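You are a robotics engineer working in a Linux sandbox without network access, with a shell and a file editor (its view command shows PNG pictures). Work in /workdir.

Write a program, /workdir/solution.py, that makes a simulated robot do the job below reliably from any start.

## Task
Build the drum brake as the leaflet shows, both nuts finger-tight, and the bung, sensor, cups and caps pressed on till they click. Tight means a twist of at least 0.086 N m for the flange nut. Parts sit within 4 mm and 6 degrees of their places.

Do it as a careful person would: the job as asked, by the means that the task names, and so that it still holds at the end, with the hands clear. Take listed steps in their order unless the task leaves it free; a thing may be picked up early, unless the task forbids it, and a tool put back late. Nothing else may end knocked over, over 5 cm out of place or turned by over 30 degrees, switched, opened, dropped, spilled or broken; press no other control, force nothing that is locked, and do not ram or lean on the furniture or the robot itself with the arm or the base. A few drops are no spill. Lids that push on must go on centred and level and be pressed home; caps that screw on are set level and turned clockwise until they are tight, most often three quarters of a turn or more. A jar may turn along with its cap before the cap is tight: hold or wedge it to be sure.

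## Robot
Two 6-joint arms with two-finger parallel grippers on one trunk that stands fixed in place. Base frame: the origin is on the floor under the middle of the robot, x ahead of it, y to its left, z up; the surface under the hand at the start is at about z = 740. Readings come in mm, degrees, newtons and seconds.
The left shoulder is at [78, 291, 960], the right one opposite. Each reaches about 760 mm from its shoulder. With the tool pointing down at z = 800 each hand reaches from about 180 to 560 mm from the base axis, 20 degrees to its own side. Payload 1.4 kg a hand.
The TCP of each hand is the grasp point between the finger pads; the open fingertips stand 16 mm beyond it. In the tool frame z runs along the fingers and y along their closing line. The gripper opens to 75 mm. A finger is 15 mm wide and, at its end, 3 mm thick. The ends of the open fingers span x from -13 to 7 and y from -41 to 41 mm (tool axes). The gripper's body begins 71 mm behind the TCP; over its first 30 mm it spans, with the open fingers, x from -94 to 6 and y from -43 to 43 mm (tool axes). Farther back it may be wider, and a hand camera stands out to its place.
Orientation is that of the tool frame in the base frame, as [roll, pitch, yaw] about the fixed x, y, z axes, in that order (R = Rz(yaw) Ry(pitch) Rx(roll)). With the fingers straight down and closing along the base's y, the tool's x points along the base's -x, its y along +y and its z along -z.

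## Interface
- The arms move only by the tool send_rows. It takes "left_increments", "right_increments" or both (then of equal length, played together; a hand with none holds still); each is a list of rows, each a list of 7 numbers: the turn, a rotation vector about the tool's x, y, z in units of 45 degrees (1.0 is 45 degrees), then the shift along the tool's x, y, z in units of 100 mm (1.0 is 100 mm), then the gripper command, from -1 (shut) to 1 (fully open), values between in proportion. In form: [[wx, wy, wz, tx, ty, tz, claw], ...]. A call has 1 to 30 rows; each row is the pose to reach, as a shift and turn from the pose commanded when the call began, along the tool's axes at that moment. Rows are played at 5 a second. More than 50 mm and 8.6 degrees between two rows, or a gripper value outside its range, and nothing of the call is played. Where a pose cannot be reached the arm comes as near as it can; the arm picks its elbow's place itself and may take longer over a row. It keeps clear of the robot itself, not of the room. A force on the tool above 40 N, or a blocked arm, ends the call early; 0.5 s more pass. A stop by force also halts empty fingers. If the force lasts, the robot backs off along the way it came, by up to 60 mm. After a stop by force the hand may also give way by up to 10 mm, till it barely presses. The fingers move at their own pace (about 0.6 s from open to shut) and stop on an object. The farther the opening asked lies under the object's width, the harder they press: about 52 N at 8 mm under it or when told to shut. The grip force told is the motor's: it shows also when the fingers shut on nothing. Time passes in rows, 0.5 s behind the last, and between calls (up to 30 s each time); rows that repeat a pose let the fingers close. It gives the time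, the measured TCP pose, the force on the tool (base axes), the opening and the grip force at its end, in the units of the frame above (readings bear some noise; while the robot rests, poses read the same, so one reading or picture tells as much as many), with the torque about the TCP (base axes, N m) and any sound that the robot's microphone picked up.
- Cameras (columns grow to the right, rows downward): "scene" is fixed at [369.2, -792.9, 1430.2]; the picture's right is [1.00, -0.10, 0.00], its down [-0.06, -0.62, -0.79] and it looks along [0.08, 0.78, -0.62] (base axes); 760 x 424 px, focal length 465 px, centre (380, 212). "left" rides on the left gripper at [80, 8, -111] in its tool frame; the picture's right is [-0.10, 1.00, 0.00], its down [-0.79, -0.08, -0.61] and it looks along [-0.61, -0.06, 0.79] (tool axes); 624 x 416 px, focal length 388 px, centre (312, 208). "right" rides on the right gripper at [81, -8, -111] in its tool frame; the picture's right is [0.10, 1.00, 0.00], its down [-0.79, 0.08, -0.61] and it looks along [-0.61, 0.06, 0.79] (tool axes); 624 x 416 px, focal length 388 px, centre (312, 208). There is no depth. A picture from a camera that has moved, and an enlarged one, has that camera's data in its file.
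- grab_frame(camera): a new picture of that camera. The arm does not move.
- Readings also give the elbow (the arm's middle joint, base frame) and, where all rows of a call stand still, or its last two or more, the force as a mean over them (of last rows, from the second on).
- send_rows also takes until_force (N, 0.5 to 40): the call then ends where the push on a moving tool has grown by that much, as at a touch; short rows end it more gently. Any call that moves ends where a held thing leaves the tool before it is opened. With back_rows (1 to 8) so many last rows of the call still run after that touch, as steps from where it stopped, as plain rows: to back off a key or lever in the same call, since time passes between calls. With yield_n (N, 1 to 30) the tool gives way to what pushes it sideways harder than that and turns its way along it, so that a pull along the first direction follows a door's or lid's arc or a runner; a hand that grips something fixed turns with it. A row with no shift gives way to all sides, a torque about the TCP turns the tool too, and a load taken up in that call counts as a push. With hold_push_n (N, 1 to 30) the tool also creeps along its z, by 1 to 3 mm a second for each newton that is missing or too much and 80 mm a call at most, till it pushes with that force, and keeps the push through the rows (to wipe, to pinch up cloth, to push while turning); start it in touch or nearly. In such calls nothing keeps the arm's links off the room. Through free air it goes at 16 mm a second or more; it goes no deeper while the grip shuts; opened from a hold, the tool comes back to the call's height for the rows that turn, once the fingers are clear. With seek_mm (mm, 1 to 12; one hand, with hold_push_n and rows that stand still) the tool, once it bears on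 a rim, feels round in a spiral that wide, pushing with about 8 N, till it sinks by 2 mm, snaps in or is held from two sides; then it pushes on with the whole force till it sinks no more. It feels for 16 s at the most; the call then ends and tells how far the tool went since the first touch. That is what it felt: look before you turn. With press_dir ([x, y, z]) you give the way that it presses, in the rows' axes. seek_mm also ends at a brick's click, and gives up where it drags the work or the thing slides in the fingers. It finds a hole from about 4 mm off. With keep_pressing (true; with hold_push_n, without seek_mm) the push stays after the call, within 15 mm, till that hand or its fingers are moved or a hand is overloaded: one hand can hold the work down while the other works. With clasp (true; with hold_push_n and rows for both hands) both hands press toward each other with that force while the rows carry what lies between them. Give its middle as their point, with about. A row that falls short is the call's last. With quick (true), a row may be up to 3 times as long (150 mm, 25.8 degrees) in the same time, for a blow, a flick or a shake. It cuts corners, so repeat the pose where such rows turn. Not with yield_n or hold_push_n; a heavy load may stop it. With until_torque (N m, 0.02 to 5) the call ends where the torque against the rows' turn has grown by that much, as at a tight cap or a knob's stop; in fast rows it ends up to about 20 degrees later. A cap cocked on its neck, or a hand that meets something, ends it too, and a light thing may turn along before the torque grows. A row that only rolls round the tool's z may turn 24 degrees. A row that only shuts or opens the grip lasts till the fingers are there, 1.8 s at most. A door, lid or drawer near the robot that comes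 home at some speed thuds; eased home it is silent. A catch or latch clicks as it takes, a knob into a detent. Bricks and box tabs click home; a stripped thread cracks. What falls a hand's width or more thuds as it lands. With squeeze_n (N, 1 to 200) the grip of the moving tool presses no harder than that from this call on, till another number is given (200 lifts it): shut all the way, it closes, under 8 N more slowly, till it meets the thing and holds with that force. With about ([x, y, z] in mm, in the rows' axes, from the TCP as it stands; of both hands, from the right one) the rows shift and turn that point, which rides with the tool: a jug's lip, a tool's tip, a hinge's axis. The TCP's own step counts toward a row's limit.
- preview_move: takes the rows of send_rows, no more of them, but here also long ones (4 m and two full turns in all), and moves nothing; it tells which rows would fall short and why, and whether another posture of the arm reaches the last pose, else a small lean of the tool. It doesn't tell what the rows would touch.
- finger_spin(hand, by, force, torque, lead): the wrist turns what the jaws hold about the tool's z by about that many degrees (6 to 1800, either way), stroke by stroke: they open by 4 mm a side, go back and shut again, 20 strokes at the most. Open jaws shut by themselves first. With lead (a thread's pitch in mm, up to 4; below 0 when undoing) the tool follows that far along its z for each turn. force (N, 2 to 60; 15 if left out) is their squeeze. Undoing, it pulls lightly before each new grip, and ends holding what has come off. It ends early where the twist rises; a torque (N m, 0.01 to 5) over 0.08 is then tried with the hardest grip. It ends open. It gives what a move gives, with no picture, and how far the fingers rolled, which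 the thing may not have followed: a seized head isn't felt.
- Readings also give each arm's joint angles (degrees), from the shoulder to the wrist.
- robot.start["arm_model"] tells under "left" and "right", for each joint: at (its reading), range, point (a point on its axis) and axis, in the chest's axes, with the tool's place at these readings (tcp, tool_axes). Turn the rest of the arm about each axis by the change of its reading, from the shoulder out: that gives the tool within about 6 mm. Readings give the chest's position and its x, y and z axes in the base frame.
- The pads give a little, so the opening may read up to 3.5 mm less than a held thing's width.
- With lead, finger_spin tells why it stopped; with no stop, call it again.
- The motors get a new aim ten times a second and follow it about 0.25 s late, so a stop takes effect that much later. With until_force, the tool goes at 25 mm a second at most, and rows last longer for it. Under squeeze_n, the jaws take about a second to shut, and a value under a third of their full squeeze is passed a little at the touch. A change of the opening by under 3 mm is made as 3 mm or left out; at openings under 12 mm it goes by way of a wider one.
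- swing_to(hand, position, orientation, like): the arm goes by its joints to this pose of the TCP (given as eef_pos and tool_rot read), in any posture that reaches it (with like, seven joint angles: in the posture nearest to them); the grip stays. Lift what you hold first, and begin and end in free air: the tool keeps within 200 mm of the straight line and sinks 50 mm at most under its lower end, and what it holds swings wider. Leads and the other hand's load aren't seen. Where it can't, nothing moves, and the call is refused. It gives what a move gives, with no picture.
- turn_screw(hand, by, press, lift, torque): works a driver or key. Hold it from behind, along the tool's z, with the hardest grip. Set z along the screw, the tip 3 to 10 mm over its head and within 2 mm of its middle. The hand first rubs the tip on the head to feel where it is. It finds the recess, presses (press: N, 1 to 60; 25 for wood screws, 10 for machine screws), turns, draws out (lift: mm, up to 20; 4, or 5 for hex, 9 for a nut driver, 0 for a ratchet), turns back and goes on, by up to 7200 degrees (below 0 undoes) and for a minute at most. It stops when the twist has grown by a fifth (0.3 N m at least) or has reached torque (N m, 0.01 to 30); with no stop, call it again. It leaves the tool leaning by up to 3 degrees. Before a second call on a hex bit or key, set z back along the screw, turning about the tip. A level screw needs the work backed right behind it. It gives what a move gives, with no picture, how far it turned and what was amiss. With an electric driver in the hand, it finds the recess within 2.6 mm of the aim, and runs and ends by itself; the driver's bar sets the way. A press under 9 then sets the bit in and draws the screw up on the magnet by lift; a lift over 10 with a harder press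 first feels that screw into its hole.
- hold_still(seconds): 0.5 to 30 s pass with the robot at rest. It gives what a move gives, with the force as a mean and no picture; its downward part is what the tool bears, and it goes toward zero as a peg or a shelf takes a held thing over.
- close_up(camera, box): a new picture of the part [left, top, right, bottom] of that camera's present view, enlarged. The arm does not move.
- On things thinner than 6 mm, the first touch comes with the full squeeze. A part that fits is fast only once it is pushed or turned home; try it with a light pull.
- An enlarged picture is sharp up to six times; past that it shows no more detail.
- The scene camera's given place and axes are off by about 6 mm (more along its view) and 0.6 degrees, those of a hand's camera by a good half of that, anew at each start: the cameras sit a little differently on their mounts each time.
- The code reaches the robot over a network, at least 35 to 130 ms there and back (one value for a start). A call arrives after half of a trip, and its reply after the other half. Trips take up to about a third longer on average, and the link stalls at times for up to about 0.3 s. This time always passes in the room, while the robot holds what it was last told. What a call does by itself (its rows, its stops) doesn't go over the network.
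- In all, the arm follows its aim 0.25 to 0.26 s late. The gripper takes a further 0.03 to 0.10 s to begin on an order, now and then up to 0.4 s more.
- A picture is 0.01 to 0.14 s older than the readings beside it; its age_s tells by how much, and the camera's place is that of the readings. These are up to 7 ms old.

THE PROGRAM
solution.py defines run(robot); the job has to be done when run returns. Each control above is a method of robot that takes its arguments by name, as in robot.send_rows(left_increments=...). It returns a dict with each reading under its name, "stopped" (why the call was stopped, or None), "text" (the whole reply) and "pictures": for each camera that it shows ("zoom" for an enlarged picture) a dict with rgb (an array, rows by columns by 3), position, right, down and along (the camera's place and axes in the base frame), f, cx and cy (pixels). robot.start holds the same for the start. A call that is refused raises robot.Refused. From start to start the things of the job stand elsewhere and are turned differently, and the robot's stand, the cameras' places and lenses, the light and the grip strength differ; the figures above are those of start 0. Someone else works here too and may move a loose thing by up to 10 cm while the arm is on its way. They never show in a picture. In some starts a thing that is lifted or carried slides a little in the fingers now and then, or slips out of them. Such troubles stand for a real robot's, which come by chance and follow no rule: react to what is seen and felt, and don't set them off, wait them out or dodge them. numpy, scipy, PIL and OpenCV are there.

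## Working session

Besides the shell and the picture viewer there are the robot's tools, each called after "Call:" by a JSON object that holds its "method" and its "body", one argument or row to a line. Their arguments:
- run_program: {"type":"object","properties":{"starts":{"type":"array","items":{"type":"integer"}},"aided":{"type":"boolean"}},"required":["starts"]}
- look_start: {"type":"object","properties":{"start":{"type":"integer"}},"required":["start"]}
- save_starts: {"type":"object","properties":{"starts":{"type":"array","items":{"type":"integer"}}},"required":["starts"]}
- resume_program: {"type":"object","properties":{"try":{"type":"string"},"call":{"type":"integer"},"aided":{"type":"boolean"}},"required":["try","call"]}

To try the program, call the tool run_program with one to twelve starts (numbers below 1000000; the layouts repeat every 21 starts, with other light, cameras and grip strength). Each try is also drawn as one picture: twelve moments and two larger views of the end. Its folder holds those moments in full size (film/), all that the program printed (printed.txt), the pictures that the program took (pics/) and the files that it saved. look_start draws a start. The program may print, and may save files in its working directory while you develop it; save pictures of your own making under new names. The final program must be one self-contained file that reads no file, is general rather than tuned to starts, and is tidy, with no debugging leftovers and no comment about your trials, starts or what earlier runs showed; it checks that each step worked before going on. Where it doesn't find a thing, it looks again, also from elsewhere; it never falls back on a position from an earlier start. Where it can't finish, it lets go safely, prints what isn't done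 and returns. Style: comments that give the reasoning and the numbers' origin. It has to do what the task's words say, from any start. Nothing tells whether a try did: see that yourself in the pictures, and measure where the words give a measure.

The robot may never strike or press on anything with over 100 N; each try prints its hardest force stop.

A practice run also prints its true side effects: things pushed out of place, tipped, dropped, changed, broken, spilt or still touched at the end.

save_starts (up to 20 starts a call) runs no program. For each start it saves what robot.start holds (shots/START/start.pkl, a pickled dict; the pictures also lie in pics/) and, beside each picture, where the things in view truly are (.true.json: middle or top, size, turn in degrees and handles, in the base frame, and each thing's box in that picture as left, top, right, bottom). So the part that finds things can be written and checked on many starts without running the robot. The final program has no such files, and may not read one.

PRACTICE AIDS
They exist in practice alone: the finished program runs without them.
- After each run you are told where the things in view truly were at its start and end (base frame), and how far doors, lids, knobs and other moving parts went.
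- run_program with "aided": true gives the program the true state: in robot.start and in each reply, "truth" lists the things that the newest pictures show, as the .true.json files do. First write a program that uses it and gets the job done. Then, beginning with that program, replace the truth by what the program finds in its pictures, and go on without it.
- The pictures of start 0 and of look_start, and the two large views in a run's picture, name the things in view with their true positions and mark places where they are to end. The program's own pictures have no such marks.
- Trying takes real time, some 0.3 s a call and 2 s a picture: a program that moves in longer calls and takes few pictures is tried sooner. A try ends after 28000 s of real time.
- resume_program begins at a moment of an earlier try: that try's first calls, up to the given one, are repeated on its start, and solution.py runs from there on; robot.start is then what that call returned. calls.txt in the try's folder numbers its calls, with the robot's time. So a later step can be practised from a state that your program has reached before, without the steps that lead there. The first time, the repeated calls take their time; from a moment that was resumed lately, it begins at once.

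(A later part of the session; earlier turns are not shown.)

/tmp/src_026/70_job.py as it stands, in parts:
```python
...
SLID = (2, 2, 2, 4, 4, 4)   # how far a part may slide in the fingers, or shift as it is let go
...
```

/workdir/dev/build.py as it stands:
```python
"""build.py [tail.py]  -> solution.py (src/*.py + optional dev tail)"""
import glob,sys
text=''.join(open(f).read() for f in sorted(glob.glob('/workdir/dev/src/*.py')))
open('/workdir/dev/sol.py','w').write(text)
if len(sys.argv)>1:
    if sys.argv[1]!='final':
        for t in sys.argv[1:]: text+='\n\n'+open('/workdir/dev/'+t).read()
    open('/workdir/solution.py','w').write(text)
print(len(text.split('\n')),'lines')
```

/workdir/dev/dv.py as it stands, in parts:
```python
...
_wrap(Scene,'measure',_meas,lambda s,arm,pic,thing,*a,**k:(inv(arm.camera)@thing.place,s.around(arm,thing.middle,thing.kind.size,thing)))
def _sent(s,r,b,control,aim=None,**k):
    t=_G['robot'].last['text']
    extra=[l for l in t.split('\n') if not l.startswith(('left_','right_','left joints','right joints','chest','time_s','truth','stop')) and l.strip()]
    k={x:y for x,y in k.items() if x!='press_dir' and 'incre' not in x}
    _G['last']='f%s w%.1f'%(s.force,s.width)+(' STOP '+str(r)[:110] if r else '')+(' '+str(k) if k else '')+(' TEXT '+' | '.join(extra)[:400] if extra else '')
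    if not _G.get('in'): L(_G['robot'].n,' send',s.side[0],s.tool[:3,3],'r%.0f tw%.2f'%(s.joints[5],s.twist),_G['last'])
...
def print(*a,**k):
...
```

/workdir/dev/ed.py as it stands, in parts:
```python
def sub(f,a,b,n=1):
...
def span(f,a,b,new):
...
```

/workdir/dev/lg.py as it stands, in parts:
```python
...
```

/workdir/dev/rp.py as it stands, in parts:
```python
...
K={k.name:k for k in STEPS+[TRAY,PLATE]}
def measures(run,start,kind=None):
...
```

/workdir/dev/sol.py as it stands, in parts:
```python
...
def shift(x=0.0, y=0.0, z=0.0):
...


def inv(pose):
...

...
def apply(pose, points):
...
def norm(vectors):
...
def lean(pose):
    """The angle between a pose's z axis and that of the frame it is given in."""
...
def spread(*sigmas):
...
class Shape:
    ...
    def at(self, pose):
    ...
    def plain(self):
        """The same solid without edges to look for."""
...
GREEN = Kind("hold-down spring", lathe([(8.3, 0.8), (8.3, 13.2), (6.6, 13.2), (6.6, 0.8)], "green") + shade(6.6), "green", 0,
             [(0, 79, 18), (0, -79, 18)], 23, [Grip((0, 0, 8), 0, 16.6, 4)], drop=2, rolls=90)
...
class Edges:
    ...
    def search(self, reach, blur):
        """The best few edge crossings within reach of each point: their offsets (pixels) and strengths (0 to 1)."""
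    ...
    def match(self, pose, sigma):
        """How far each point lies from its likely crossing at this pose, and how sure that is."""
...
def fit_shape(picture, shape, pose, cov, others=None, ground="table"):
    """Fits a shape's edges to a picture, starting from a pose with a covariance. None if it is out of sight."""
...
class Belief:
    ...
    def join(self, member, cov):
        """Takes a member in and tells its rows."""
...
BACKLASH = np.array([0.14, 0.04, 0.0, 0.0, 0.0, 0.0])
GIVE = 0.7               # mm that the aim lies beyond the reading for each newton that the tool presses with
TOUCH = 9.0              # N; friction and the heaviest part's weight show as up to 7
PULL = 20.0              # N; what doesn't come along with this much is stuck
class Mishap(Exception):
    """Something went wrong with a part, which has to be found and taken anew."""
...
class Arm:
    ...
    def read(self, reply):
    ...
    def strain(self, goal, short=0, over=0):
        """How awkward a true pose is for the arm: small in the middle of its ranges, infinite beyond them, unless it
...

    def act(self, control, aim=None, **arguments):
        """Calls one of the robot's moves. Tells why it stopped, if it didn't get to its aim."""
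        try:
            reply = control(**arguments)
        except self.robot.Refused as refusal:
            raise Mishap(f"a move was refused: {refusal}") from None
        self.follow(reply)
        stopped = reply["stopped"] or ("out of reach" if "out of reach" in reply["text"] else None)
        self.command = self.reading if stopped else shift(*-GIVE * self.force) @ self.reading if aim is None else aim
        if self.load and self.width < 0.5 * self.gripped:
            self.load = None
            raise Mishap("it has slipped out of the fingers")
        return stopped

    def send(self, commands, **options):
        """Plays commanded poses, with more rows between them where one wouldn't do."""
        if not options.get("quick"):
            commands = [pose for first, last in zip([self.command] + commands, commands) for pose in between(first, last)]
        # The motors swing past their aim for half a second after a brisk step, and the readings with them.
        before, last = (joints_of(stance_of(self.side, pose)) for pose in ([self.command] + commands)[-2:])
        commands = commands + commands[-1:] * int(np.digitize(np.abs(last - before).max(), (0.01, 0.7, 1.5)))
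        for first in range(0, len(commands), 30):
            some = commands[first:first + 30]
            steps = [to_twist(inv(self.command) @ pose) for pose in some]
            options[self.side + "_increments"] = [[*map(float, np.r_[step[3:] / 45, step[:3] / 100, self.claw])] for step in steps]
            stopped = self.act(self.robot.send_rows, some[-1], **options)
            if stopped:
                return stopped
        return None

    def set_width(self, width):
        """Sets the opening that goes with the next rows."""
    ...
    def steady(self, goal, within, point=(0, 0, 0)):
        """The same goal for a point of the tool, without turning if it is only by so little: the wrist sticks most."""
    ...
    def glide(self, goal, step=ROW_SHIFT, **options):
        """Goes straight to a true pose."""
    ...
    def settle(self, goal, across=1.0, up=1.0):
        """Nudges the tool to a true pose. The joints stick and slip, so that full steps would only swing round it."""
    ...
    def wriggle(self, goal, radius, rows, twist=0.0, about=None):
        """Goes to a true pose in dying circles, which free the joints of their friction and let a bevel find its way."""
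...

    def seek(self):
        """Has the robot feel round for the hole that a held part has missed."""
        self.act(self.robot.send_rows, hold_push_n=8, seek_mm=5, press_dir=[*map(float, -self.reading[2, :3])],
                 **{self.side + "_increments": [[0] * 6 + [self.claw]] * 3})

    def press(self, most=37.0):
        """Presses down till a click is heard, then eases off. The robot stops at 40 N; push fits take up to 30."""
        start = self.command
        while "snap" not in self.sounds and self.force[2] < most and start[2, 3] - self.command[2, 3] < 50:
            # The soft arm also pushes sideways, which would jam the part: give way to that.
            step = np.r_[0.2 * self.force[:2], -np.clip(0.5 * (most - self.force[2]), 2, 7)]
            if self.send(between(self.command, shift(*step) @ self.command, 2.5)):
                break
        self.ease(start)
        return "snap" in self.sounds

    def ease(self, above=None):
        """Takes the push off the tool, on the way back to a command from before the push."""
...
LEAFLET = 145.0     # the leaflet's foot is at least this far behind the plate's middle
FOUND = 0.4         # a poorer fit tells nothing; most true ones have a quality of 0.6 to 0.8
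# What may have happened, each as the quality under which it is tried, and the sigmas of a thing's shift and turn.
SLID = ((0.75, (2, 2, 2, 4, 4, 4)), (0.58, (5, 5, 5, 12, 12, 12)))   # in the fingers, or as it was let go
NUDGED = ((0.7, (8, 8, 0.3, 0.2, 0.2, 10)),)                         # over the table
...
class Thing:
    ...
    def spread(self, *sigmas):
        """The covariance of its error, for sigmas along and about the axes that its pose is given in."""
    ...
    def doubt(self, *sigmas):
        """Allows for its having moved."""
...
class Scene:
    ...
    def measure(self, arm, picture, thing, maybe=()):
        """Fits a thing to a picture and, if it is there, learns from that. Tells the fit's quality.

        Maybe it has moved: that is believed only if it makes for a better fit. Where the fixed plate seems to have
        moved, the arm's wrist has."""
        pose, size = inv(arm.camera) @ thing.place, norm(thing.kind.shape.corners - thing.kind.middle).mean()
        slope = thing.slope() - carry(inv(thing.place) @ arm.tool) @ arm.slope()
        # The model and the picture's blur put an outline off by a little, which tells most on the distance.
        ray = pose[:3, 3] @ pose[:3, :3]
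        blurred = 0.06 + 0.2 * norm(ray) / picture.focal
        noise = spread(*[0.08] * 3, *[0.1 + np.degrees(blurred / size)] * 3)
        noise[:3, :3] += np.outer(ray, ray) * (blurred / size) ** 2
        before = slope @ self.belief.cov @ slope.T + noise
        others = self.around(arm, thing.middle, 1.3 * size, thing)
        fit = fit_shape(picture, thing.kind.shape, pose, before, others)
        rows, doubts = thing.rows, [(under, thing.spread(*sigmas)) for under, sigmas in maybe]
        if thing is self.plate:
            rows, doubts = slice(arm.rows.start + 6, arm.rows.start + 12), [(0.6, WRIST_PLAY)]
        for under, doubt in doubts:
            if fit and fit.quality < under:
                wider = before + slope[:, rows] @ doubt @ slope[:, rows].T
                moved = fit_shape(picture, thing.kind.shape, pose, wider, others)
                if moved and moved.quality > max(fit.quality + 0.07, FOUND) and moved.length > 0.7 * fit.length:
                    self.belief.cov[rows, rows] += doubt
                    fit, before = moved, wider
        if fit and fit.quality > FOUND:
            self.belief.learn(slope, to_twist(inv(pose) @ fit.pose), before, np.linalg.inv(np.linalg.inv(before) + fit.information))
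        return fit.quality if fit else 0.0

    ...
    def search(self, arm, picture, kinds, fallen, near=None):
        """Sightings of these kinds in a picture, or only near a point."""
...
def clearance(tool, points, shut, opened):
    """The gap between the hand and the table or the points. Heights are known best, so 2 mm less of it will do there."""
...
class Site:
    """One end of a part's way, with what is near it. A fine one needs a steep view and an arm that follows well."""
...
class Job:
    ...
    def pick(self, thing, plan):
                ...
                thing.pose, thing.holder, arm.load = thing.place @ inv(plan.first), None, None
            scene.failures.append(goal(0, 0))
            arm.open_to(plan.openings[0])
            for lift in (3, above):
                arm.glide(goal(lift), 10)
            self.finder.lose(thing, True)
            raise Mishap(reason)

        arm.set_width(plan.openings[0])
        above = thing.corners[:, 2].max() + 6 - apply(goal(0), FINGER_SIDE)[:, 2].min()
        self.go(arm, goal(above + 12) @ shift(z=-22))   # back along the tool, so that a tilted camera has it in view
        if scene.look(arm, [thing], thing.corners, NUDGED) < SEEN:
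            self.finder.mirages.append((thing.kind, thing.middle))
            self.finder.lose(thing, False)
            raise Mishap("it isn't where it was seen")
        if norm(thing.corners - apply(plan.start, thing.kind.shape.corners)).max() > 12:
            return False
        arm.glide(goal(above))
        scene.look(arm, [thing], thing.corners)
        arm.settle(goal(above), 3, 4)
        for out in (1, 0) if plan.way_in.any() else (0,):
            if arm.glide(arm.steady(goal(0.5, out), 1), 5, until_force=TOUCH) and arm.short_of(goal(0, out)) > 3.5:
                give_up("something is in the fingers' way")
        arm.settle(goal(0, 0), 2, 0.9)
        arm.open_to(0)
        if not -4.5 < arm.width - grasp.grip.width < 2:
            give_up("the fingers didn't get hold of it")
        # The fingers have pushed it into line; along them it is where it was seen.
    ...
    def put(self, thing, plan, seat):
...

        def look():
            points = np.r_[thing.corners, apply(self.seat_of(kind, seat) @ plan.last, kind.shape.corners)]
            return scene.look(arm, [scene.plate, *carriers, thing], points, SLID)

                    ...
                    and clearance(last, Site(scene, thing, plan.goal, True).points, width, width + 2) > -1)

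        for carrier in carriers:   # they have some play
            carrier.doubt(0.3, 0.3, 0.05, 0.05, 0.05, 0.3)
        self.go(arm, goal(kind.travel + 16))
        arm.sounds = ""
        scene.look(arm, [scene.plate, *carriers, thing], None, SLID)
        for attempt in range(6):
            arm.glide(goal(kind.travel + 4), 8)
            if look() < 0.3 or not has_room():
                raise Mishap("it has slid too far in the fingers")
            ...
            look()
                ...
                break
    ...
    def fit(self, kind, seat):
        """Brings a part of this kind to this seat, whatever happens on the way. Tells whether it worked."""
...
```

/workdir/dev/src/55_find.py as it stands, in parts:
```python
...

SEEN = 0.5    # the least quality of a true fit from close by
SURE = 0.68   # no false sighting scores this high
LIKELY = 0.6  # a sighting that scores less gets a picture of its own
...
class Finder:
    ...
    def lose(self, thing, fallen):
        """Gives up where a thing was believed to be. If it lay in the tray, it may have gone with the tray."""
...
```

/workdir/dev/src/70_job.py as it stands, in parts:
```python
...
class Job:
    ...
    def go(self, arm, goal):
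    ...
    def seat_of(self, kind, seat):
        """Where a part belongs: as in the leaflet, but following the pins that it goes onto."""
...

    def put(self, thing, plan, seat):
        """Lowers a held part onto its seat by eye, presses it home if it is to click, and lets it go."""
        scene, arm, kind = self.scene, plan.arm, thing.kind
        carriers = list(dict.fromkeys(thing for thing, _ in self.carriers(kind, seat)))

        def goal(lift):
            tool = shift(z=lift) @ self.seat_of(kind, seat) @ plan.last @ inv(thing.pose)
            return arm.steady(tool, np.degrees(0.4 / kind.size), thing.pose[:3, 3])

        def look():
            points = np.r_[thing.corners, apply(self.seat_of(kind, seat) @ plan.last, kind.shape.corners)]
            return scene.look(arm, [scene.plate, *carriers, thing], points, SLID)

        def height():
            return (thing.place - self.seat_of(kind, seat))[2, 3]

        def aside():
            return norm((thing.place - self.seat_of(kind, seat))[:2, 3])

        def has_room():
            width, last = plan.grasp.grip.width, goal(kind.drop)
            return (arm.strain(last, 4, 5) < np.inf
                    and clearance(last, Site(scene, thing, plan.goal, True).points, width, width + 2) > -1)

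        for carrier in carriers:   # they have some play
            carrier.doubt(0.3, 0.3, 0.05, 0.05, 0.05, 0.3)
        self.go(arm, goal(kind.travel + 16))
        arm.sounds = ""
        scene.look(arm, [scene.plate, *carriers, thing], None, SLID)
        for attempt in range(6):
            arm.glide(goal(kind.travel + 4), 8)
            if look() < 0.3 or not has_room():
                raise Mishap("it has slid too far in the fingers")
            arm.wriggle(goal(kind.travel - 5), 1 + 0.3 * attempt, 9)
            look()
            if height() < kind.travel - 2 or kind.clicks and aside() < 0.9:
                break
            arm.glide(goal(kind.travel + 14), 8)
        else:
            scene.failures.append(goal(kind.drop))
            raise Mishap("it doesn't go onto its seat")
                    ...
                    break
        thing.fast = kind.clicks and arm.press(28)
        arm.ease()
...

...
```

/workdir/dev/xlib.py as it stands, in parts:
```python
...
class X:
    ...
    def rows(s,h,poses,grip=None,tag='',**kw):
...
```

```bash
cd /workdir/dev; python3 lg.py 35 3 8 8 -v | cut -c1-110 | sed -n '76,112p'; grep -h "PRINT seek" /workdir/runs/03*/log.txt | cut -c1-200; grep -c -E "send . .* w0\.0" /workdir/runs/03[0-5]*/log.txt | grep -v ":0"
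```

```text
400 send l [459.6 45.1 819.5] r-4 tw0.01 f[-3.4 2.4 -0.7] w0.0
401 send l [458.5 46.7 816.9] r-7 tw0.01 f[-3.2 1.6 0.3] w0.0
402 send l [459.7 46.3 818.5] r-11 tw0.00 f[-4.0 3.0 0.1] w0.0
403 send l [458.5 46.3 815.6] r-15 tw0.03 f[3.8 -2.6 0.3] w0.0
404 send l [457.1 31.1 817.6] r-99 tw0.02 f[2.8 -2.9 0.2] w0.0 {'quick': True, 'until_torque': 0.13}
405 send l [463.9 23.6 817.9] r-99 tw-0.00 f[2.9 -3.4 -0.5] w22.7
406 send l [454.3 34.0 820.7] r71 tw-0.01 f[1.5 0.4 0.1] w23.0 {'quick': True}
407 send l [451.6 36.1 819.8] r70 tw-0.04 f[2.8 -0.5 3.4] w13.5
408 send l [450.2 37.2 818.2] r-98 tw0.05 f[1.1 -1.4 6.6] w11.9 {'quick': True, 'until_torque': 0.13}
409 send l [452.1 35.2 817.4] r-98 tw0.00 f[-1.3 0.8 0.7] w23.0
410 send l [452.1 34.2 816.0] r70 tw-0.02 f[3.7 -1.0 -0.1] w23.0 {'quick': True}
 see backing pl q0.64 moved [-0.7 -0.6 1.3 -0.1 0.1 -0.0]
 see flange nut q0.70 moved [0.1 0.1 0.1 -0.4 0.3 13.9]
 OFF [-0.0 0.2 5.6 0.5 0.7 -11.3]
412 send l [451.5 36.3 814.1] r71 tw-0.01 f[-0.5 1.0 0.8] w12.2
413 send l [450.9 36.8 814.1] r-98 tw0.06 f[3.9 -1.5 -0.1] w11.9 {'quick': True, 'until_torque': 0.13}
414 send l [451.5 35.9 814.8] r-99 tw-0.00 f[2.1 -2.6 -0.2] w23.0
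415 send l [451.3 34.4 817.1] r71 tw-0.04 f[1.7 -0.8 -1.3] w23.0 {'quick': True}
416 send l [450.2 35.8 816.7] r71 tw0.03 f[-0.8 0.4 -0.4] w11.9
417 send l [452.1 38.0 815.9] r-98 tw0.05 f[-1.4 2.8 0.1] w11.9 {'quick': True, 'until_torque': 0.13}
418 send l [452.3 36.7 816.2] r-98 tw0.03 f[2.2 -1.1 -0.7] w23.0
419 send l [450.7 34.4 815.9] r71 tw-0.02 f[3.2 -1.1 0.1] w23.0 {'quick': True}
 see backing pl q0.65
 see flange nut q0.72 moved [-0.0 -0.0 -0.0 -0.0 -0.1 -14.2]
 OFF [-0.0 0.2 4.4 0.5 0.6 -15.9]
421 send l [449.3 35.4 815.2] r71 tw0.02 f[0.4 -0.2 1.3] w12.2
422 send l [452.3 37.7 815.4] r-99 tw-0.00 f[3.7 -2.1 -0.1] w11.9 {'quick': True, 'until_torque': 0.13}
423 send l [452.7 36.0 817.3] r-99 tw-0.01 f[-1.4 1.2 0.6] w23.0
424 send l [449.5 35.4 815.5] r71 tw-0.03 f[4.2 -1.4 -1.0] w23.0 {'quick': True}
425 send l [449.2 35.7 815.3] r70 tw0.00 f[-0.3 -0.5 0.0] w11.9
426 send l [453.7 38.8 815.1] r-99 tw0.00 f[4.2 -1.3 -0.5] w11.9 {'quick': True, 'until_torque': 0.13}
427 send l [452.7 36.9 814.6] r-99 tw0.02 f[-0.3 -0.9 -1.0] w23.0
428 send l [451.0 34.0 816.7] r71 tw-0.04 f[-2.9 2.6 0.4] w23.0 {'quick': True}
 see backing pl q0.65 moved [-0.7 1.2 -1.4 0.1 0.2 0.3]
 see flange nut q0.73 moved [-0.1 0.0 0.0 -0.1 -0.1 -17.1]
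 OFF [-0.1 0.2 3.2 0.5 0.5 -24.2]
430 send l [450.5 35.3 817.8] r70 tw-0.01 f[1.1 -0.1 1.3] w11.9
PRINT seek f[-3.3 -4.8  9.8] w15.5 {'hold_push_n': 8, 'seek_mm': 5} TEXT the right tool went since the first touch: [-0.3, 0.6, 0.5]
/workdir/runs/031_start2/log.txt:8
/workdir/runs/035_start18/log.txt:1
/workdir/runs/035_start3/log.txt:9
```

```bash
cd /workdir/dev; python3 lg.py 35 18 9 9 -v | cut -c1-130 | sed -n '18,45p'; python3 lg.py 35 14 8 8 -v | cut -c1-120 | sed -n '52,140p' | grep -v see
```

```text
440 glide r by [-3.5 -1.1 -13.8] miss [-0.0 -1.0 0.2] 0.1 f[-1.1 -2.5 -0.1] w15.5
441 glide r by [0.0 1.0 -16.2] miss [0.5 -0.5 14.4] 0.1 f[0.8 -0.1 1.1] w15.5 STOP row 3 changed by as much as was asked {'until_f
442 send r [362.7 21.2 766.5] r0 tw0.03 f[-0.2 0.6 0.7] w36.5
443 glide r by [0.0 0.0 45.0] miss [-0.9 -1.0 -3.5] 0.3 f[0.5 0.2 -0.5] w36.5
 see hold-down q0.71 moved [0.2 1.3 0.7 0.2 0.1 0.9]
plan hold-down spring [474.9 -236.2 739.2] 0 0 right cost 2.8 lean 4 w17 in 0 out 0 (array([4.0, 0.4, 5.8]), array([4.0, 0.4, 5.5]
plan hold-down spring [361.0 20.5 739.3] 1 0 left cost 1.3 lean 16 w17 in 0 out 0 (array([15.9, -0.2, -1.0]), array([5.5, -15.1, -
445 travel r by [-71.9 -395.1 122.7] miss [-1.2 0.5 -1.3] 0.4 f[0.4 -0.3 -0.5] w36.5
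447 travel l by [66.8 -345.5 -118.4] miss [-0.2 -0.6 0.9] 0.7 f[0.3 -0.1 0.6] w37.0
 see hold-down q0.75 moved [1.6 -1.9 0.4 -0.2 -0.2 -0.6]
449 glide l by [6.1 -5.1 -33.7] miss [1.7 0.8 0.4] 0.5 f[-1.5 1.3 0.4] w37.0
 see hold-down q0.07
451 glide l by [-1.7 -0.8 -15.1] miss [-0.1 -0.0 0.2] 0.1 f[0.0 0.5 -0.1] w37.0 {'until_force': 9.0}
452 send l [357.9 22.1 762.5] r1 tw-0.01 f[-0.9 0.2 0.9] w0.0
453 send l [357.8 22.3 762.3] r1 tw-0.02 f[-0.2 0.5 1.0] w37.0
454 glide l by [1.1 0.3 3.1] miss [-0.2 -1.1 -1.9] 0.4 f[-0.4 -0.5 -0.3] w37.0
455 glide l by [0.2 1.1 14.1] miss [-0.3 1.1 -2.0] 0.5 f[0.5 -0.6 -0.3] w37.0
PRINT 455 hold-down spring: the fingers didn't get hold of it
456 travel l by [-14.8 21.0 130.2] miss [-2.2 -2.7 -0.1] 0.6 f[-2.4 2.1 -0.3] w37.0
 see backing pl q0.65 moved [-1.9 0.9 -2.0 0.0 0.4 0.2]
FOUND hold-down spring [370.6 90.2 746.2] 0 0 score 0.64
461 travel l by [23.3 96.1 -42.2] miss [-2.3 -1.6 -2.7] 0.9 f[2.1 -0.8 0.0] w37.0
 see backing pl q0.35
 see hold-down q0.76 moved [-1.5 -1.1 -0.4 0.1 0.0 -0.6]
 OFF [-157.6 -32.7 -47.5 0.1 -0.1 -0.3]
463 travel l by [-36.3 -53.8 4.5] miss [-1.9 -0.2 -1.4] 0.3 f[1.9 -1.1 0.8] w37.0
 see backing pl q0.55 moved [-1.0 2.2 -1.0 0.2 0.2 0.2]
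 see hold-down q0.73 moved [3.5 1.1 0.5 0.3 -0.1 -0.1]
348 glide l by [0.0 0.0 45.0] miss [-0.1 -0.1 -2.5] 0.3 f[1.0 -0.1 -1.0] w33.0
 OFF [-0.0 0.6 8.1 1.7 0.0 -0.7]
350 travel l by [-0.5 0.5 -22.2] miss [-2.8 1.5 2.2] 0.3 f[1.2 -1.0 1.1] w23.1
 OFF [0.0 0.6 8.2 1.6 -0.0 -0.7]
352 glide l by [3.2 -0.8 -21.4] miss [-1.5 0.4 -2.0] 0.5 f[1.6 -1.7 0.5] w23.1 {'until_force': 9.0}
353 send l [466.8 24.5 818.9] r-44 tw0.04 f[-3.2 2.5 -0.2] w13.7
354 send l [469.0 25.2 818.5] r-102 tw0.05 f[2.4 -2.0 0.1] w13.7 {'quick': True, 'until_torque': 0.13}
355 send l [469.5 24.7 819.7] r-102 tw0.03 f[-0.5 0.8 -0.2] w23.5
356 send l [467.6 23.4 822.1] r-45 tw-0.07 f[0.8 -1.9 0.0] w23.5 {'quick': True}
357 send l [467.7 22.5 822.1] r-44 tw-0.00 f[3.0 -2.4 1.8] w13.7
358 send l [468.2 25.4 821.1] r-102 tw0.00 f[-5.0 1.6 0.8] w13.4 {'quick': True, 'until_torque': 0.13}
359 send l [468.0 25.3 821.5] r-102 tw0.02 f[-0.2 0.4 -0.6] w23.5
360 send l [468.9 23.1 822.7] r-45 tw-0.03 f[0.8 -1.3 0.2] w23.5 {'quick': True}
361 send l [467.6 23.7 821.7] r-45 tw-0.01 f[-1.8 0.8 -0.2] w13.7
362 send l [468.8 26.0 820.3] r-102 tw0.03 f[1.2 -0.8 3.8] w13.7 {'quick': True, 'until_torque': 0.13}
363 send l [468.6 25.5 820.8] r-102 tw0.04 f[-0.7 0.1 0.2] w23.7
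364 send l [468.3 24.7 822.5] r-45 tw-0.01 f[-0.9 0.3 0.4] w23.7 {'quick': True}
365 send l [467.0 25.1 820.8] r-45 tw-0.00 f[2.2 -2.2 4.7] w13.7
366 send l [469.2 26.8 820.0] r-102 tw0.04 f[-3.2 3.3 1.8] w13.7 {'quick': True, 'until_torque': 0.13}
367 send l [468.0 26.7 818.3] r-103 tw0.01 f[2.2 -2.1 0.4] w23.5
368 send l [467.9 23.8 819.5] r-45 tw0.01 f[0.3 -0.5 1.1] w23.5 {'quick': True}
369 send l [467.2 23.5 819.0] r-44 tw-0.01 f[3.2 -3.8 3.7] w13.7
370 send l [468.9 25.8 817.9] r-102 tw0.00 f[0.4 -2.2 2.2] w13.7 {'quick': True, 'until_torque': 0.13}
371 send l [467.3 26.7 816.1] r-103 tw0.02 f[-0.6 0.4 -0.2] w23.7
372 send l [468.0 24.6 820.5] r-45 tw-0.01 f[-1.7 0.5 1.2] w23.7 {'quick': True}
373 send l [467.0 25.5 817.9] r-45 tw-0.01 f[-2.7 0.6 -0.6] w13.7
374 send l [469.2 26.1 817.2] r-103 tw0.02 f[-3.4 2.4 0.2] w13.7 {'quick': True, 'until_torque': 0.13}
375 send l [469.1 25.9 817.8] r-103 tw0.01 f[-2.0 2.5 -1.1] w23.7
376 send l [466.8 24.5 818.2] r-45 tw-0.01 f[2.4 -1.9 0.0] w23.7 {'quick': True}
 OFF [-0.1 0.7 7.1 1.6 0.3 -1.3]
378 send l [467.4 23.6 817.6] r-45 tw-0.01 f[1.3 -1.9 2.7] w13.7
379 send l [468.7 25.3 817.5] r-103 tw0.02 f[2.6 -1.7 -1.0] w13.7 {'quick': True, 'until_torque': 0.13}
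380 send l [467.3 25.8 816.9] r-103 tw-0.03 f[0.3 -0.2 -0.2] w23.7
381 send l [467.2 25.3 818.2] r-45 tw-0.01 f[1.8 -0.8 0.6] w23.7 {'quick': True}
382 send l [467.4 25.1 818.4] r-44 tw0.02 f[0.2 -0.1 -0.6] w13.7
383 send l [469.7 26.1 817.7] r-102 tw0.05 f[0.7 -2.2 0.8] w13.7 {'quick': True, 'until_torque': 0.13}
384 send l [468.3 26.9 816.9] r-102 tw0.01 f[2.3 -2.2 -1.1] w23.7
385 send l [468.5 23.4 821.8] r-45 tw-0.03 f[-0.3 -0.9 1.2] w23.7 {'quick': True}
386 send l [467.1 24.3 820.0] r-44 tw-0.00 f[1.8 -2.0 3.2] w13.7
387 send l [468.7 25.9 819.8] r-102 tw0.01 f[0.3 -1.5 4.9] w13.7 {'quick': True, 'until_torque': 0.13}
388 send l [468.5 25.4 820.1] r-102 tw-0.03 f[0.5 -0.8 0.8] w23.5
389 send l [467.9 24.6 818.5] r-45 tw-0.01 f[2.2 -1.3 -0.7] w23.5 {'quick': True}
390 send l [467.3 24.7 817.5] r-45 tw0.03 f[-2.9 0.5 0.4] w13.7
391 send l [469.5 26.0 816.8] r-102 tw0.02 f[2.3 -2.2 0.8] w13.7 {'quick': True, 'until_torque': 0.13}
392 send l [467.1 25.9 815.7] r-102 tw0.00 f[1.3 -1.3 0.3] w23.7
393 send l [467.8 23.1 820.2] r-45 tw0.03 f[-1.0 0.5 0.7] w23.7 {'quick': True}
394 send l [466.9 24.1 817.3] r-44 tw-0.05 f[2.6 -3.2 1.5] w13.7
395 send l [468.2 24.9 817.3] r-102 tw0.06 f[1.9 -3.1 3.7] w13.7 {'quick': True, 'until_torque': 0.13}
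396 send l [467.2 25.3 817.0] r-102 tw0.01 f[0.1 0.2 -0.4] w23.7
397 send l [466.3 24.1 817.6] r-45 tw-0.03 f[-3.4 2.7 0.0] w23.7 {'quick': True}
398 send l [466.5 23.9 817.8] r-44 tw-0.00 f[-0.3 0.3 2.0] w13.7
399 send l [468.7 25.4 817.3] r-102 tw-0.03 f[2.2 -2.2 2.0] w13.7 {'quick': True, 'until_torque': 0.13}
400 send l [467.1 26.7 814.8] r-102 tw-0.01 f[1.9 -1.4 0.7] w23.7
401 send l [467.4 23.1 818.4] r-45 tw0.01 f[-0.2 -0.6 0.6] w23.7 {'quick': True}
 OFF [-0.1 0.7 6.0 1.6 0.6 1.7]
403 send l [467.7 22.7 818.2] r-44 tw-0.00 f[1.6 -2.1 2.9] w13.7
404 send l [469.0 25.1 816.9] r-102 tw0.02 f[1.6 -1.6 2.9] w13.7 {'quick': True, 'until_torque': 0.13}
405 send l [467.7 26.0 816.1] r-102 tw0.02 f[0.8 -0.7 0.8] w22.7
406 send l [466.5 25.5 817.7] r-45 tw-0.01 f[1.0 -1.2 0.5] w22.7 {'quick': True}
407 send l [467.1 25.9 817.1] r-45 tw-0.04 f[-2.5 0.5 0.9] w13.9
408 send l [469.6 24.8 817.5] r-103 tw0.02 f[6.4 -4.2 -0.3] w13.7 {'quick': True, 'until_torque': 0.13}
409 send l [468.7 25.6 816.6] r-103 tw0.02 f[1.0 -1.2 0.1] w22.7
410 send l [467.4 23.9 818.3] r-45 tw-0.00 f[1.9 -2.3 -0.2] w22.7 {'quick': True}
411 send l [467.4 24.3 817.5] r-45 tw-0.02 f[-2.3 1.5 -0.8] w13.9
412 send l [469.9 25.5 816.8] r-102 tw0.04 f[2.2 -2.9 2.3] w13.9 {'quick': True, 'until_torque': 0.13}
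413 send l [469.4 25.2 817.0] r-103 tw0.04 f[-0.3 -0.4 0.5] w22.9
414 send l [466.4 24.9 815.6] r-45 tw-0.05 f[3.2 -2.7 -0.5] w22.9 {'quick': True}
415 send l [466.7 25.1 814.4] r-45 tw-0.04 f[3.3 -3.3 -1.0] w13.9
416 send l [470.0 25.1 814.7] r-103 tw0.01 f[4.3 -2.7 0.1] w13.9 {'quick': True, 'until_torque': 0.13}
417 send l [470.1 24.9 817.3] r-103 tw-0.06 f[-1.3 1.5 0.1] w22.9
418 send l [468.7 22.7 820.3] r-45 tw-0.03 f[0.4 0.3 0.5] w22.9 {'quick': True}
419 send l [467.4 23.9 817.5] r-45 tw-0.02 f[-1.3 1.4 0.5] w13.9
420 send l [469.7 25.9 817.1] r-102 tw0.04 f[0.6 -2.5 3.9] w13.9 {'quick': True, 'until_torque': 0.13}
421 send l [468.9 25.9 816.6] r-103 tw0.02 f[0.7 -1.2 0.2] w22.9
422 send l [467.4 23.9 818.2] r-45 tw-0.04 f[0.9 0.4 0.1] w22.9 {'quick': True}
423 send l [467.4 24.7 816.4] r-45 tw-0.02 f[1.6 -2.0 2.2] w13.9
424 send l [469.3 24.7 816.0] r-102 tw0.02 f[2.5 -1.5 3.7] w13.9 {'quick': True, 'until_torque': 0.13}
425 send l [468.3 24.5 815.5] r-103 tw0.01 f[1.9 -0.1 1.0] w22.9
426 send l [467.3 24.4 816.8] r-45 tw-0.04 f[-0.6 0.6 0.7] w22.9 {'quick': True}
```

```bash
cd /workdir/runs/035_start1; ls | grep -v -E "^o_|^ck_"; ls film pics | head -30; cat printed.txt | head -20; for s in 1 2 3 13 14 18 19; do echo "## $s"; python3 /workdir/dev/lg.py 35 $s 9 10 | grep -B4 "===== True" | grep -E "OFF|True" | tail -8; done
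```

```text
calls.txt
film
film.png
log.txt
pics
printed.txt
rec.pkl
solution.py
film:
00_0s.png
01_41s.png
02_98s.png
03_153s.png
04_248s.png
05_344s.png
06_535s.png
07_740s.png
08_922s.png
09_1080s.png
10_1332s.png
11_1512s.png

pics:
000_left.json
000_left.png
000_right.json
000_right.png
000_scene.json
000_scene.png
004_left.json
004_left.png
007_left.json
007_left.png
010_left.json
010_left.png
015_right.json
015_right.png
017_right.json
The brake is built.
## 1
 OFF [-0.2 -1.1 -1.6 0.2 -0.8 -0.2]
 OFF [-0.2 -1.1 -1.6 0.2 -0.9 -0.3]
 OFF [-0.3 0.2 -1.2 0.1 -0.9 -0.3]
===== True [array([-0.3, 0.2, -1.2, 0.1, -0.9, -0.3])]
 OFF [-0.7 -1.1 0.3 0.7 -0.1 -0.2]
 OFF [-0.7 -1.1 0.4 1.0 0.1 -0.3]
 OFF [-0.7 -2.1 -0.7 2.6 -0.1 -0.1]
===== True [array([-0.7, -2.1, -0.7, 2.6, -0.1, -0.1])]
## 2
 OFF [-0.8 1.1 -1.1 -4.8 1.3 -0.3]
 OFF [-0.7 1.7 -0.7 -4.6 1.3 -0.4]
 OFF [-0.6 1.8 -0.4 -3.9 1.1 0.5]
===== True [array([-0.6, 1.8, -0.4, -3.9, 1.0, -1.5])]
 OFF [0.5 -0.3 -0.2 -0.2 -0.2 -0.5]
 OFF [0.5 -0.1 -0.4 -0.1 -0.2 0.5]
 OFF [1.1 -0.8 -0.9 0.9 -0.0 -0.4]
===== True [array([1.1, -0.8, -0.9, 0.9, -0.0, -0.4])]
## 3
 OFF [-1.5 0.8 -0.9 -1.3 0.9 0.2]
 OFF [-1.5 1.0 -0.7 -1.1 0.8 0.4]
 OFF [-1.2 2.2 -1.1 -0.4 -0.0 0.5]
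===== True [array([-1.2, 2.2, -1.1, -0.4, -0.0, 0.5])]
 OFF [0.1 -0.0 -0.5 -0.1 -0.6 -0.3]
 OFF [0.1 0.1 -0.5 -0.2 -0.6 -0.3]
 OFF [0.2 -0.6 -0.9 1.1 -0.2 -0.3]
===== True [array([0.2, -0.6, -0.9, 1.1, -0.2, -1.3])]
## 13
 OFF [-1.1 -0.1 -0.5 -2.9 1.4 -0.4]
 OFF [-1.0 0.2 -0.1 -2.7 1.4 0.4]
 OFF [-1.0 -0.1 -0.0 -3.2 0.5 0.2]
===== True [array([-1.0, -0.1, -0.0, -3.2, 0.5, 1.2])]
 OFF [-0.8 -0.3 -0.9 4.2 3.3 0.0]
 OFF [-0.8 -0.6 -0.6 4.4 3.7 0.2]
 OFF [0.2 -0.6 -0.3 3.9 2.0 0.3]
===== True [array([0.2, -0.6, -0.3, 3.9, 2.0, 0.3])]
## 14
 OFF [0.2 0.8 1.5 -3.1 1.5 0.5]
 OFF [0.3 1.7 2.2 -2.8 1.4 -0.2]
 OFF [0.2 1.2 -0.2 -3.1 0.9 -0.4]
===== True [array([0.2, 1.2, -0.2, -3.1, 0.9, -0.4])]
 OFF [0.2 0.5 -1.0 0.4 -0.9 -0.1]
 OFF [0.2 0.7 -1.1 0.5 -1.0 -0.1]
 OFF [0.2 -0.5 -1.3 1.4 -1.2 -0.1]
===== True [array([0.2, -0.5, -1.3, 1.4, -1.2, -0.1])]
## 18
 OFF [-0.3 -0.6 -1.2 0.4 0.4 0.1]
 OFF [-0.3 -0.7 -1.3 0.5 0.4 0.1]
 OFF [-0.4 0.6 -1.2 0.8 -0.1 0.2]
===== True [array([-0.4, 0.6, -1.2, 0.8, -0.1, 0.2])]
 OFF [0.0 0.5 -0.7 0.5 5.8 -0.1]
 OFF [0.0 0.4 -0.6 0.4 5.8 0.2]
 OFF [1.0 -0.8 -1.7 4.6 3.6 -0.2]
===== True [array([1.0, -0.8, -1.7, 4.6, 3.7, -2.2])]
## 19
 OFF [-0.3 -0.5 -1.7 -3.3 -0.0 -0.2]
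 OFF [-0.3 -0.6 -1.7 -3.3 -0.2 0.0]
 OFF [-0.5 0.6 -0.6 -3.7 0.5 -0.3]
===== True [array([-0.5, 0.6, -0.6, -3.7, 0.6, 0.7])]
 OFF [1.1 1.7 3.3 0.9 0.7 -0.3]
 OFF [1.0 1.9 3.2 0.9 0.7 -0.1]
 OFF [1.0 0.1 -1.0 1.6 0.2 0.1]
===== True [array([1.0, 0.1, -1.0, 1.6, 0.2, 0.1])]
```

```bash
cd /workdir/dev; python3 build.py; (OMP_NUM_THREADS=1 python3 replay.py 35 1 > /tmp/r1.txt 2>&1 &) ; OMP_NUM_THREADS=1 python3 replay.py 35 13 2>&1 | tail -1; sleep 15; tail -1 /tmp/r1.txt
cat > gr.py <<'E'
from rp import *
import sys
for start in map(int,sys.argv[2:]):
  print('start',start); last=None
  for m in measures(int(sys.argv[1]),start):
    if m['kind'] not in ('spring cup','pawl','handbrake lever'): continue
    plate=[p for n,p in m['others'] if n=='backing plate'][0]
    cup=inv(plate)@m['pose']
    if norm(cup[:2,3])>100 or cup[2,3]<0: continue
    for n,p in m['others']:
        if n=='hold-down spring' and (inv(plate)@p)[1,3]*cup[1,3]>0:
            others=m['hand']+K[m['kind']].shape.plain().at(m['pose'])+sum(K[a].shape.plain().at(b) for a,b in m['others'] if b is not p and a!='tray')
            f=fit_shape(m['pic'],GREEN.shape,p,spread(2,2,.2,1,1,.1),others)
            if f: print(m['n'],m['kind'][:6],cup[:3,3],'green',(inv(plate)@f.pose)[:3,3],'q%.2f len %.0f'%(f.quality,f.length))
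E
python3 gr.py 35 1 13
```

```text
2057 lines
434 measures
471 measures
start 1
516 spring [-0.01 76.56 58.6 ] green [-0.25 80.04 16.77] q0.72 len 218
518 spring [-2.04 77.85 47.46] green [-0.09 79.47 16.83] q0.68 len 547
520 spring [-0.16 78.59 35.48] green [-0.3  79.9  16.77] q0.71 len 349
525 spring [ 0.06 78.4  32.19] green [-0.16 79.29 16.79] q0.78 len 167
528 spring [-0.03 78.7  32.37] green [-0.27 79.99 16.78] q0.82 len 123
542 spring [  2.62 -80.71  58.7 ] green [ -0.38 -82.46  17.22] q0.63 len 120
544 spring [  0.46 -79.69  46.5 ] green [ -0.2  -77.49  17.43] q0.35 len 393
597 pawl [28.2  58.08 19.07] green [-0.06 79.93 16.85] q0.80 len 184
599 pawl [28.23 58.23 20.67] green [-0.11 79.97 16.85] q0.79 len 172
630 handbr [  7.99 -54.9   44.79] green [ -0.62 -81.79  17.27] q0.76 len 100
632 handbr [  8.32 -55.63  35.55] green [ -0.2  -81.74  17.24] q0.78 len 167
634 handbr [  8.31 -56.2   29.3 ] green [ -0.19 -81.85  17.23] q0.77 len 196
637 handbr [  6.23 -56.81  31.67] green [ -0.12 -81.88  17.25] q0.79 len 172
639 handbr [ 12.52 -53.65  31.39] green [  0.01 -81.81  17.25] q0.80 len 213
642 handbr [  8.69 -56.31  39.05] green [  0.04 -81.88  17.25] q0.80 len 195
644 handbr [  7.94 -56.69  23.38] green [ -0.21 -81.8   17.24] q0.75 len 227
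647 handbr [  8.73 -56.27  19.01] green [  0.03 -81.5   17.24] q0.78 len 197
649 handbr [  8.65 -56.37  19.69] green [  0.01 -81.59  17.24] q0.80 len 205
start 13
478 spring [ 1.41 78.63 61.51] green [-1.1  78.68 17.93] q0.76 len 232
480 spring [-3.69 79.63 44.05] green [-1.14 79.03 17.9 ] q0.76 len 459
482 spring [ 2.23 76.89 40.43] green [-1.09 78.94 17.85] q0.74 len 474
485 spring [ 0.22 78.08 49.05] green [-1.05 78.82 17.92] q0.75 len 580
487 spring [ 0.08 78.47 34.84] green [-1.09 78.86 17.92] q0.72 len 301
491 spring [ 0.13 78.01 31.93] green [-1.03 78.75 17.94] q0.80 len 146
494 spring [ 0.1  78.37 32.06] green [-0.99 79.   17.93] q0.75 len 131
508 spring [  3.92 -81.51  59.52] green [  0.53 -80.15  17.64] q0.70 len 148
510 spring [ -1.98 -79.84  42.58] green [ -1.19 -77.59  17.87] q0.57 len 255
549 pawl [27.25 59.46 49.28] green [-0.24 78.33 17.98] q0.86 len 82
553 pawl [27.2  57.33 23.28] green [-1.28 78.86 17.93] q0.79 len 163
556 pawl [28.15 56.42 18.61] green [-1.61 79.26 17.84] q0.66 len 235
557 pawl [28.01 56.5  18.79] green [-1.61 79.17 17.84] q0.67 len 231
591 handbr [  9.99 -58.18  48.36] green [  0.56 -79.52  17.7 ] q0.77 len 48
593 handbr [  8.1  -56.69  34.91] green [  0.98 -79.63  17.67] q0.80 len 152
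595 handbr [  7.67 -56.15  27.06] green [  0.94 -79.63  17.66] q0.81 len 161
598 handbr [  8.37 -56.08  18.86] green [  1.15 -79.28  17.66] q0.78 len 153
600 handbr [  8.21 -56.44  19.21] green [  1.12 -79.45  17.65] q0.82 len 151
```

```bash
cd /workdir/runs; grep -B3 -A16 "PRINT.*slipped" 0[23]*/log.txt | grep -E "slipped|CONFIRM|LOOKED|send|glide|travel" | sed -E 's/ +/ /g' | cut -c1-150 | grep -E -B1 "slipped|CONFIRM" | grep -v "^--" | head -60; ls -d 03* | wc -l
```

```text
030_start0/log.txt-348 glide l by [ 0.0 0.0 40.0] miss [ 0.0 -0.2 -3.9] 0.2 f[-0.2 1.0 -2.2] w12.2
030_start0/log.txt:PRINT 350 flange nut: it has slipped out of the fingers
031_start2/log.txt-470 send r [ 379.6 -275.7 762.6] r-4 tw-0.02 f[ 0.1 -0.3 0.2] w15.5
031_start2/log.txt:PRINT 471 hold-down spring: it has slipped out of the fingers
035_start18/log.txt-654 send r [ 381.2 -111.1 764.0] r0 tw0.00 f[ 0.6 -0.3 2.4] w4.8
035_start18/log.txt:PRINT 655 handbrake lever: it has slipped out of the fingers
035_start18/log.txt-661 travel r by [ 36.0 -52.2 1.5] miss [-0.9 0.4 -0.4] 0.4 f[0.4 0.6 0.4] w0.0
035_start18/log.txt-CONFIRM handbrake lever True [ 365.8 -102.1 749.5] -8 1
035_start3/log.txt-204 glide r by [ 0.0 0.0 40.0] miss [-3.2 -1.2 -6.3] 1.0 f[-0.4 0.0 -4.0] w5.9 {'until_force': 20.0}
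035_start3/log.txt:PRINT 206 trailing shoe: it has slipped out of the fingers
035_start3/log.txt-212 travel r by [ 27.1 -57.3 -0.5] miss [-0.8 0.7 0.1] 0.2 f[0.8 0.4 0.9] w0.0
035_start3/log.txt-CONFIRM trailing shoe True [ 492.6 -108.6 756.9] 11 0
34
```

```bash
cd /workdir/dev; cat > st3.py <<'E'
"""misses after failed first-stage wriggles"""
import glob,re,sys,numpy as np
tot=0;first=0
for d in sorted(sum((glob.glob('/workdir/runs/%03d_start*'%int(r)) for r in sys.argv[1:]),[])):
    L=open(d+'/log.txt').read().split('\n'); step=''; seq=[]
    for i,l in enumerate(L):
        m=re.match(r'===== (\d+) (.*)',l)
        if m or l.startswith('####'):
            if len(seq)>=2: print(d[-11:],step[:16],' '.join(seq))
            seq=[]
            if m: step=m[1]+' '+m[2]
        if ' wriggle ' in l:
            off=next((x for x in L[i+1:i+8] if 'OFF' in x),None)
            nxt=next((x for x in L[i+1:i+9] if re.match(r'\d+ ',x)),'')
            m=re.search(r'glide . by \[([^\]]*)\]',nxt)
            if off and m and float(m[1].split()[2])>7 and 'until' not in nxt and float(m[1].split()[2])!=45:
                v=[float(x) for x in re.search(r'\[(.*)\]',off)[1].split()]; seq.append('(%.1f %.1f %.0f)'%tuple(v[:3]))
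E
python3 st3.py 30 31 35
```

```text
/030_start5 4 leading shoe (-0.4 2.0 26) (0.4 -0.0 25) (2.1 -0.1 27)
/030_start9 3 wheel cylinder (1.6 -0.7 4) (1.7 -0.8 4)
031_start17 3 wheel cylinder (2.1 -0.4 4) (3.4 -0.7 4)
/031_start2 1 bung (1.1 -0.8 3) (0.8 -0.6 2)
/035_start1 14 handbrake lev (-0.4 -0.0 11) (3.8 2.5 13)
035_start14 13 pawl (3.2 -1.3 14) (1.3 0.3 13) (3.1 -1.3 14) (0.3 -0.6 14)
035_start14 17 blue spring (3.1 -1.2 12) (-1.3 0.5 12)
035_start19 14 handbrake lev (5.3 -0.4 13) (3.0 -3.0 13)
035_start19 18 pivot cap (0.1 -1.5 7) (-1.0 0.7 7)
/035_start2 14 handbrake lev (3.2 3.3 13) (2.8 1.4 13) (3.4 2.2 13) (3.7 2.7 13) (2.2 1.0 13) (3.0 3.0 13)
/035_start3 14 handbrake lev (3.0 -0.2 12) (4.7 -2.5 13) (2.1 -1.8 12)
```

```bash
cd /workdir/dev; cp -r src src_bak35; cat ed.py; cat > /tmp/e.py <<'E'
from ed import *
span(J,'''    def put(self, thing, plan, seat):''','''        thing.fast = kind.clicks and arm.press(28)''','''    def put(self, thing, plan, seat):
        """Lowers a held part onto its seat by eye, presses it home if it is to click, and lets it go."""
        scene, arm, kind = self.scene, plan.arm, thing.kind
        carriers = list(dict.fromkeys(thing for thing, _ in self.carriers(kind, seat)))
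        trim = np.zeros(3)

        def height():
            return (thing.place - self.seat_of(kind, seat))[2, 3]

        def miss():
            return (thing.place - self.seat_of(kind, seat))[:3, 3] * (1, 1, 0)

        def goal(lift):
            """Down among the pins, the hand isn't swung about for a small part's lean."""
            tool = shift(z=lift) @ self.seat_of(kind, seat) @ plan.last @ inv(thing.pose)
            within = 90 if kind.size < 20 and height() < kind.travel - 2 else np.degrees(0.4 / kind.size)
            return arm.steady(tool, within, thing.pose[:3, 3])

        def look(maybe=SLID):
            points = np.r_[thing.corners, apply(self.seat_of(kind, seat) @ plan.last, kind.shape.corners)]
            return scene.look(arm, [scene.plate, *carriers, thing], points, maybe)

        def has_room():
            width, last = plan.grasp.grip.width, goal(kind.drop)
            return (arm.strain(last, 4, 5) < np.inf
                    and clearance(last, Site(scene, thing, plan.goal, True).points, width, width + 2) > -1)

        def sinks():
            """Works it down its pins, pushing with no more than about 13 N. Tells whether it got there."""
            arm.glide(goal(kind.drop + 2), 6, until_force=12)
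            for _ in range(3):
                arm.wriggle(goal(max(kind.drop, height() - 7) - 2), 0.8, 6, 0.5, thing.middle)
                look()
                down = kind.clicks or height() < kind.drop + 3
                if down and (norm(miss()) < 1.5 or kind.screws) or norm(miss()) > 5:
                    break
                arm.ease()
            return down and norm(miss()) < 3.5

        for carrier in carriers:   # they have some play
            carrier.doubt(0.3, 0.3, 0.05, 0.05, 0.05, 0.3)
        self.go(arm, goal(kind.travel + 16))
        arm.sounds = ""
        scene.look(arm, [scene.plate, *carriers, thing], None, SLID)
        for attempt in range(7):
            arm.glide(shift(*trim / 2) @ goal(kind.travel + 4), 8)
            if look() < 0.3 or not has_room():
                raise Mishap("it has slid too far in the fingers")
            arm.wriggle(shift(*trim) @ goal(kind.travel - 5), 1 + 0.2 * attempt, 9)
            look()
            if height() > kind.travel - 2 and not (kind.clicks and norm(miss()) < 0.9):
                trim -= np.clip(0.4 * miss(), -1.5, 1.5)   # on its way down, the arm strays the same way each time
            elif norm(miss()) < 5 and (kind.clicks and height() < 6 or sinks()):
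                break
            if height() < kind.travel - 2:
                arm.glide(shift(z=kind.travel + 6 - height()) @ arm.tool, 8, until_force=PULL)
            arm.glide(goal(kind.travel + 14), 8)
        else:
            scene.failures.append(goal(kind.drop))
            raise Mishap("it doesn't go onto its seat")
''')
E
python3 /tmp/e.py; sed -n '/def put/,/def loose/p' src/70_job.py | tail -24
```

```text
def sub(f,a,b,n=1):
    s=open(f).read(); assert s.count(a)>=1,(f,a)
    assert n!=1 or s.count(a)==1,(f,a,s.count(a))
    open(f,'w').write(s.replace(a,b))
def span(f,a,b,new):
    s=open(f).read(); i=s.index(a); j=s.index(b,i) if b else len(s); open(f,'w').write(s[:i]+new+s[j:])
G,K,V,A,S,P,J=['/workdir/dev/src/'+x+'.py' for x in('10_geo','20_parts','30_vision','40_arm','50_scene','60_plan','70_job')]
        if not kind.clicks or height() > 6:
            arm.glide(goal(kind.drop + 2), 6, until_force=12)
            for attempt in range(4):
                if attempt and not kind.fastens and height() > kind.drop + 3:
                    arm.seek()
                else:
                    arm.wriggle(goal(kind.drop - 2), 0.8, 6, 0.5, thing.middle)
                look()
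                if (aside() < 1.5 or kind.screws) and (kind.clicks or height() < kind.drop + 3):
                    break
        thing.fast = kind.clicks and arm.press(28)
        arm.ease()
        look()
        self.release(thing, plan, 0 if kind.fastens and not thing.fast else height())
        seen = scene.look(arm, [scene.plate, thing], thing.corners, SLID) > 0.55
        if seen and kind.clicks and not thing.fast and self.sits(thing, seat, kind.travel):
            thing.fast = self.push_home(thing)
        if not (thing.fast or seen and self.sits(thing, seat, ON_THREAD if kind.screws else DOWN) or self.finder.confirm(thing, SLID)):
            self.finder.lose(thing, True)
            raise Mishap("it didn't stay on its seat")

    # ------------------------------------------------------------ step by step

    def loose(self, kind):Traceback (most recent call last):
  File "/tmp/e.py", line 1, in <module>
    from ed import *
ModuleNotFoundError: No module named 'ed'
```

```bash
cd /workdir/dev; export PYTHONPATH=/workdir/dev; python3 /tmp/e.py; cat > /tmp/e2.py <<'E'
from ed import *
sub(J,"arm.glide(shift(*trim / 2) @ goal(kind.travel + 4), 8)","arm.glide(goal(kind.travel + 4), 8)")
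sub(J,'''        def look(maybe=SLID):
            points = np.r_[thing.corners, apply(self.seat_of(kind, seat) @ plan.last, kind.shape.corners)]
            return scene.look(arm, [scene.plate, *carriers, thing], points, maybe)''','''        def look():
            points = np.r_[thing.corners, apply(self.seat_of(kind, seat) @ plan.last, kind.shape.corners)]
            return scene.look(arm, [scene.plate, *carriers, thing], points, SLID)''')
sub(J,"seen = scene.look(arm, [scene.plate, thing], thing.corners, SLID) > 0.55","seen = look() > 0.55")
span(A,'''    def seek(self):''','''    def press(self''','')
sub(A,"def act(self, control, aim=None, **arguments):","def act(self, aim, **arguments):")
sub(A,'''"""Calls one of the robot's moves. Tells why it stopped, if it didn't get to its aim."""''','''"""Has the robot play rows. Tells why it stopped, if it didn't get to its aim."""''')
sub(A,"reply = control(**arguments)","reply = self.robot.send_rows(**arguments)")
sub(A,"self.command = self.reading if stopped else shift(*-GIVE * self.force) @ self.reading if aim is None else aim","self.command = self.reading if stopped else aim")
sub(A,"self.act(self.robot.send_rows, some[-1], **options)","self.act(some[-1], **options)")
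span(A,"GIVE = 0.7","TOUCH = 9.0","")
sub(S,"moved.quality > max(fit.quality + 0.07, FOUND)","moved.quality > max(fit.quality + 0.07, SEEN)")
sub(S,"FOUND = 0.4         # a poorer fit tells nothing; most true ones have a quality of 0.6 to 0.8\n","FOUND = 0.4         # a poorer fit tells nothing; most true ones have a quality of 0.6 to 0.8\nSEEN = 0.5          # the least quality that proves a thing to be there\n")
F='/workdir/dev/src/55_find.py'
sub(F,"SEEN = 0.5    # the least quality of a true fit from close by\n","")
# second look in pick
sub(J,'''        arm.set_width(plan.openings[0])
        above = thing.corners''','''        def check(quality):
            if quality < SEEN:
                self.finder.mirages.append((thing.kind, thing.middle))
                self.finder.lose(thing, False)
                raise Mishap("it isn't where it was seen")

        arm.set_width(plan.openings[0])
        above = thing.corners''')
sub(J,'''        if scene.look(arm, [thing], thing.corners, NUDGED) < SEEN:
            self.finder.mirages.append((thing.kind, thing.middle))
            self.finder.lose(thing, False)
            raise Mishap("it isn't where it was seen")
''','''        check(scene.look(arm, [thing], thing.corners, NUDGED))
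''')
sub(J,'''        scene.look(arm, [thing], thing.corners)
        arm.settle(goal(above), 3, 4)''','''        check(scene.look(arm, [thing], thing.corners, NUDGED) + 0.1)   # the fingers now hide some of it
        arm.settle(goal(above), 3, 4)''')
E
python3 /tmp/e2.py; sed -i 's/def _sent(s,r,b,control,aim=None,\*\*k)/def _sent(s,r,b,aim,**k)/; /_wrap(Arm,.seek./d' dv.py; grep -n "GIVE" src/*
```

```text
(no output)
```

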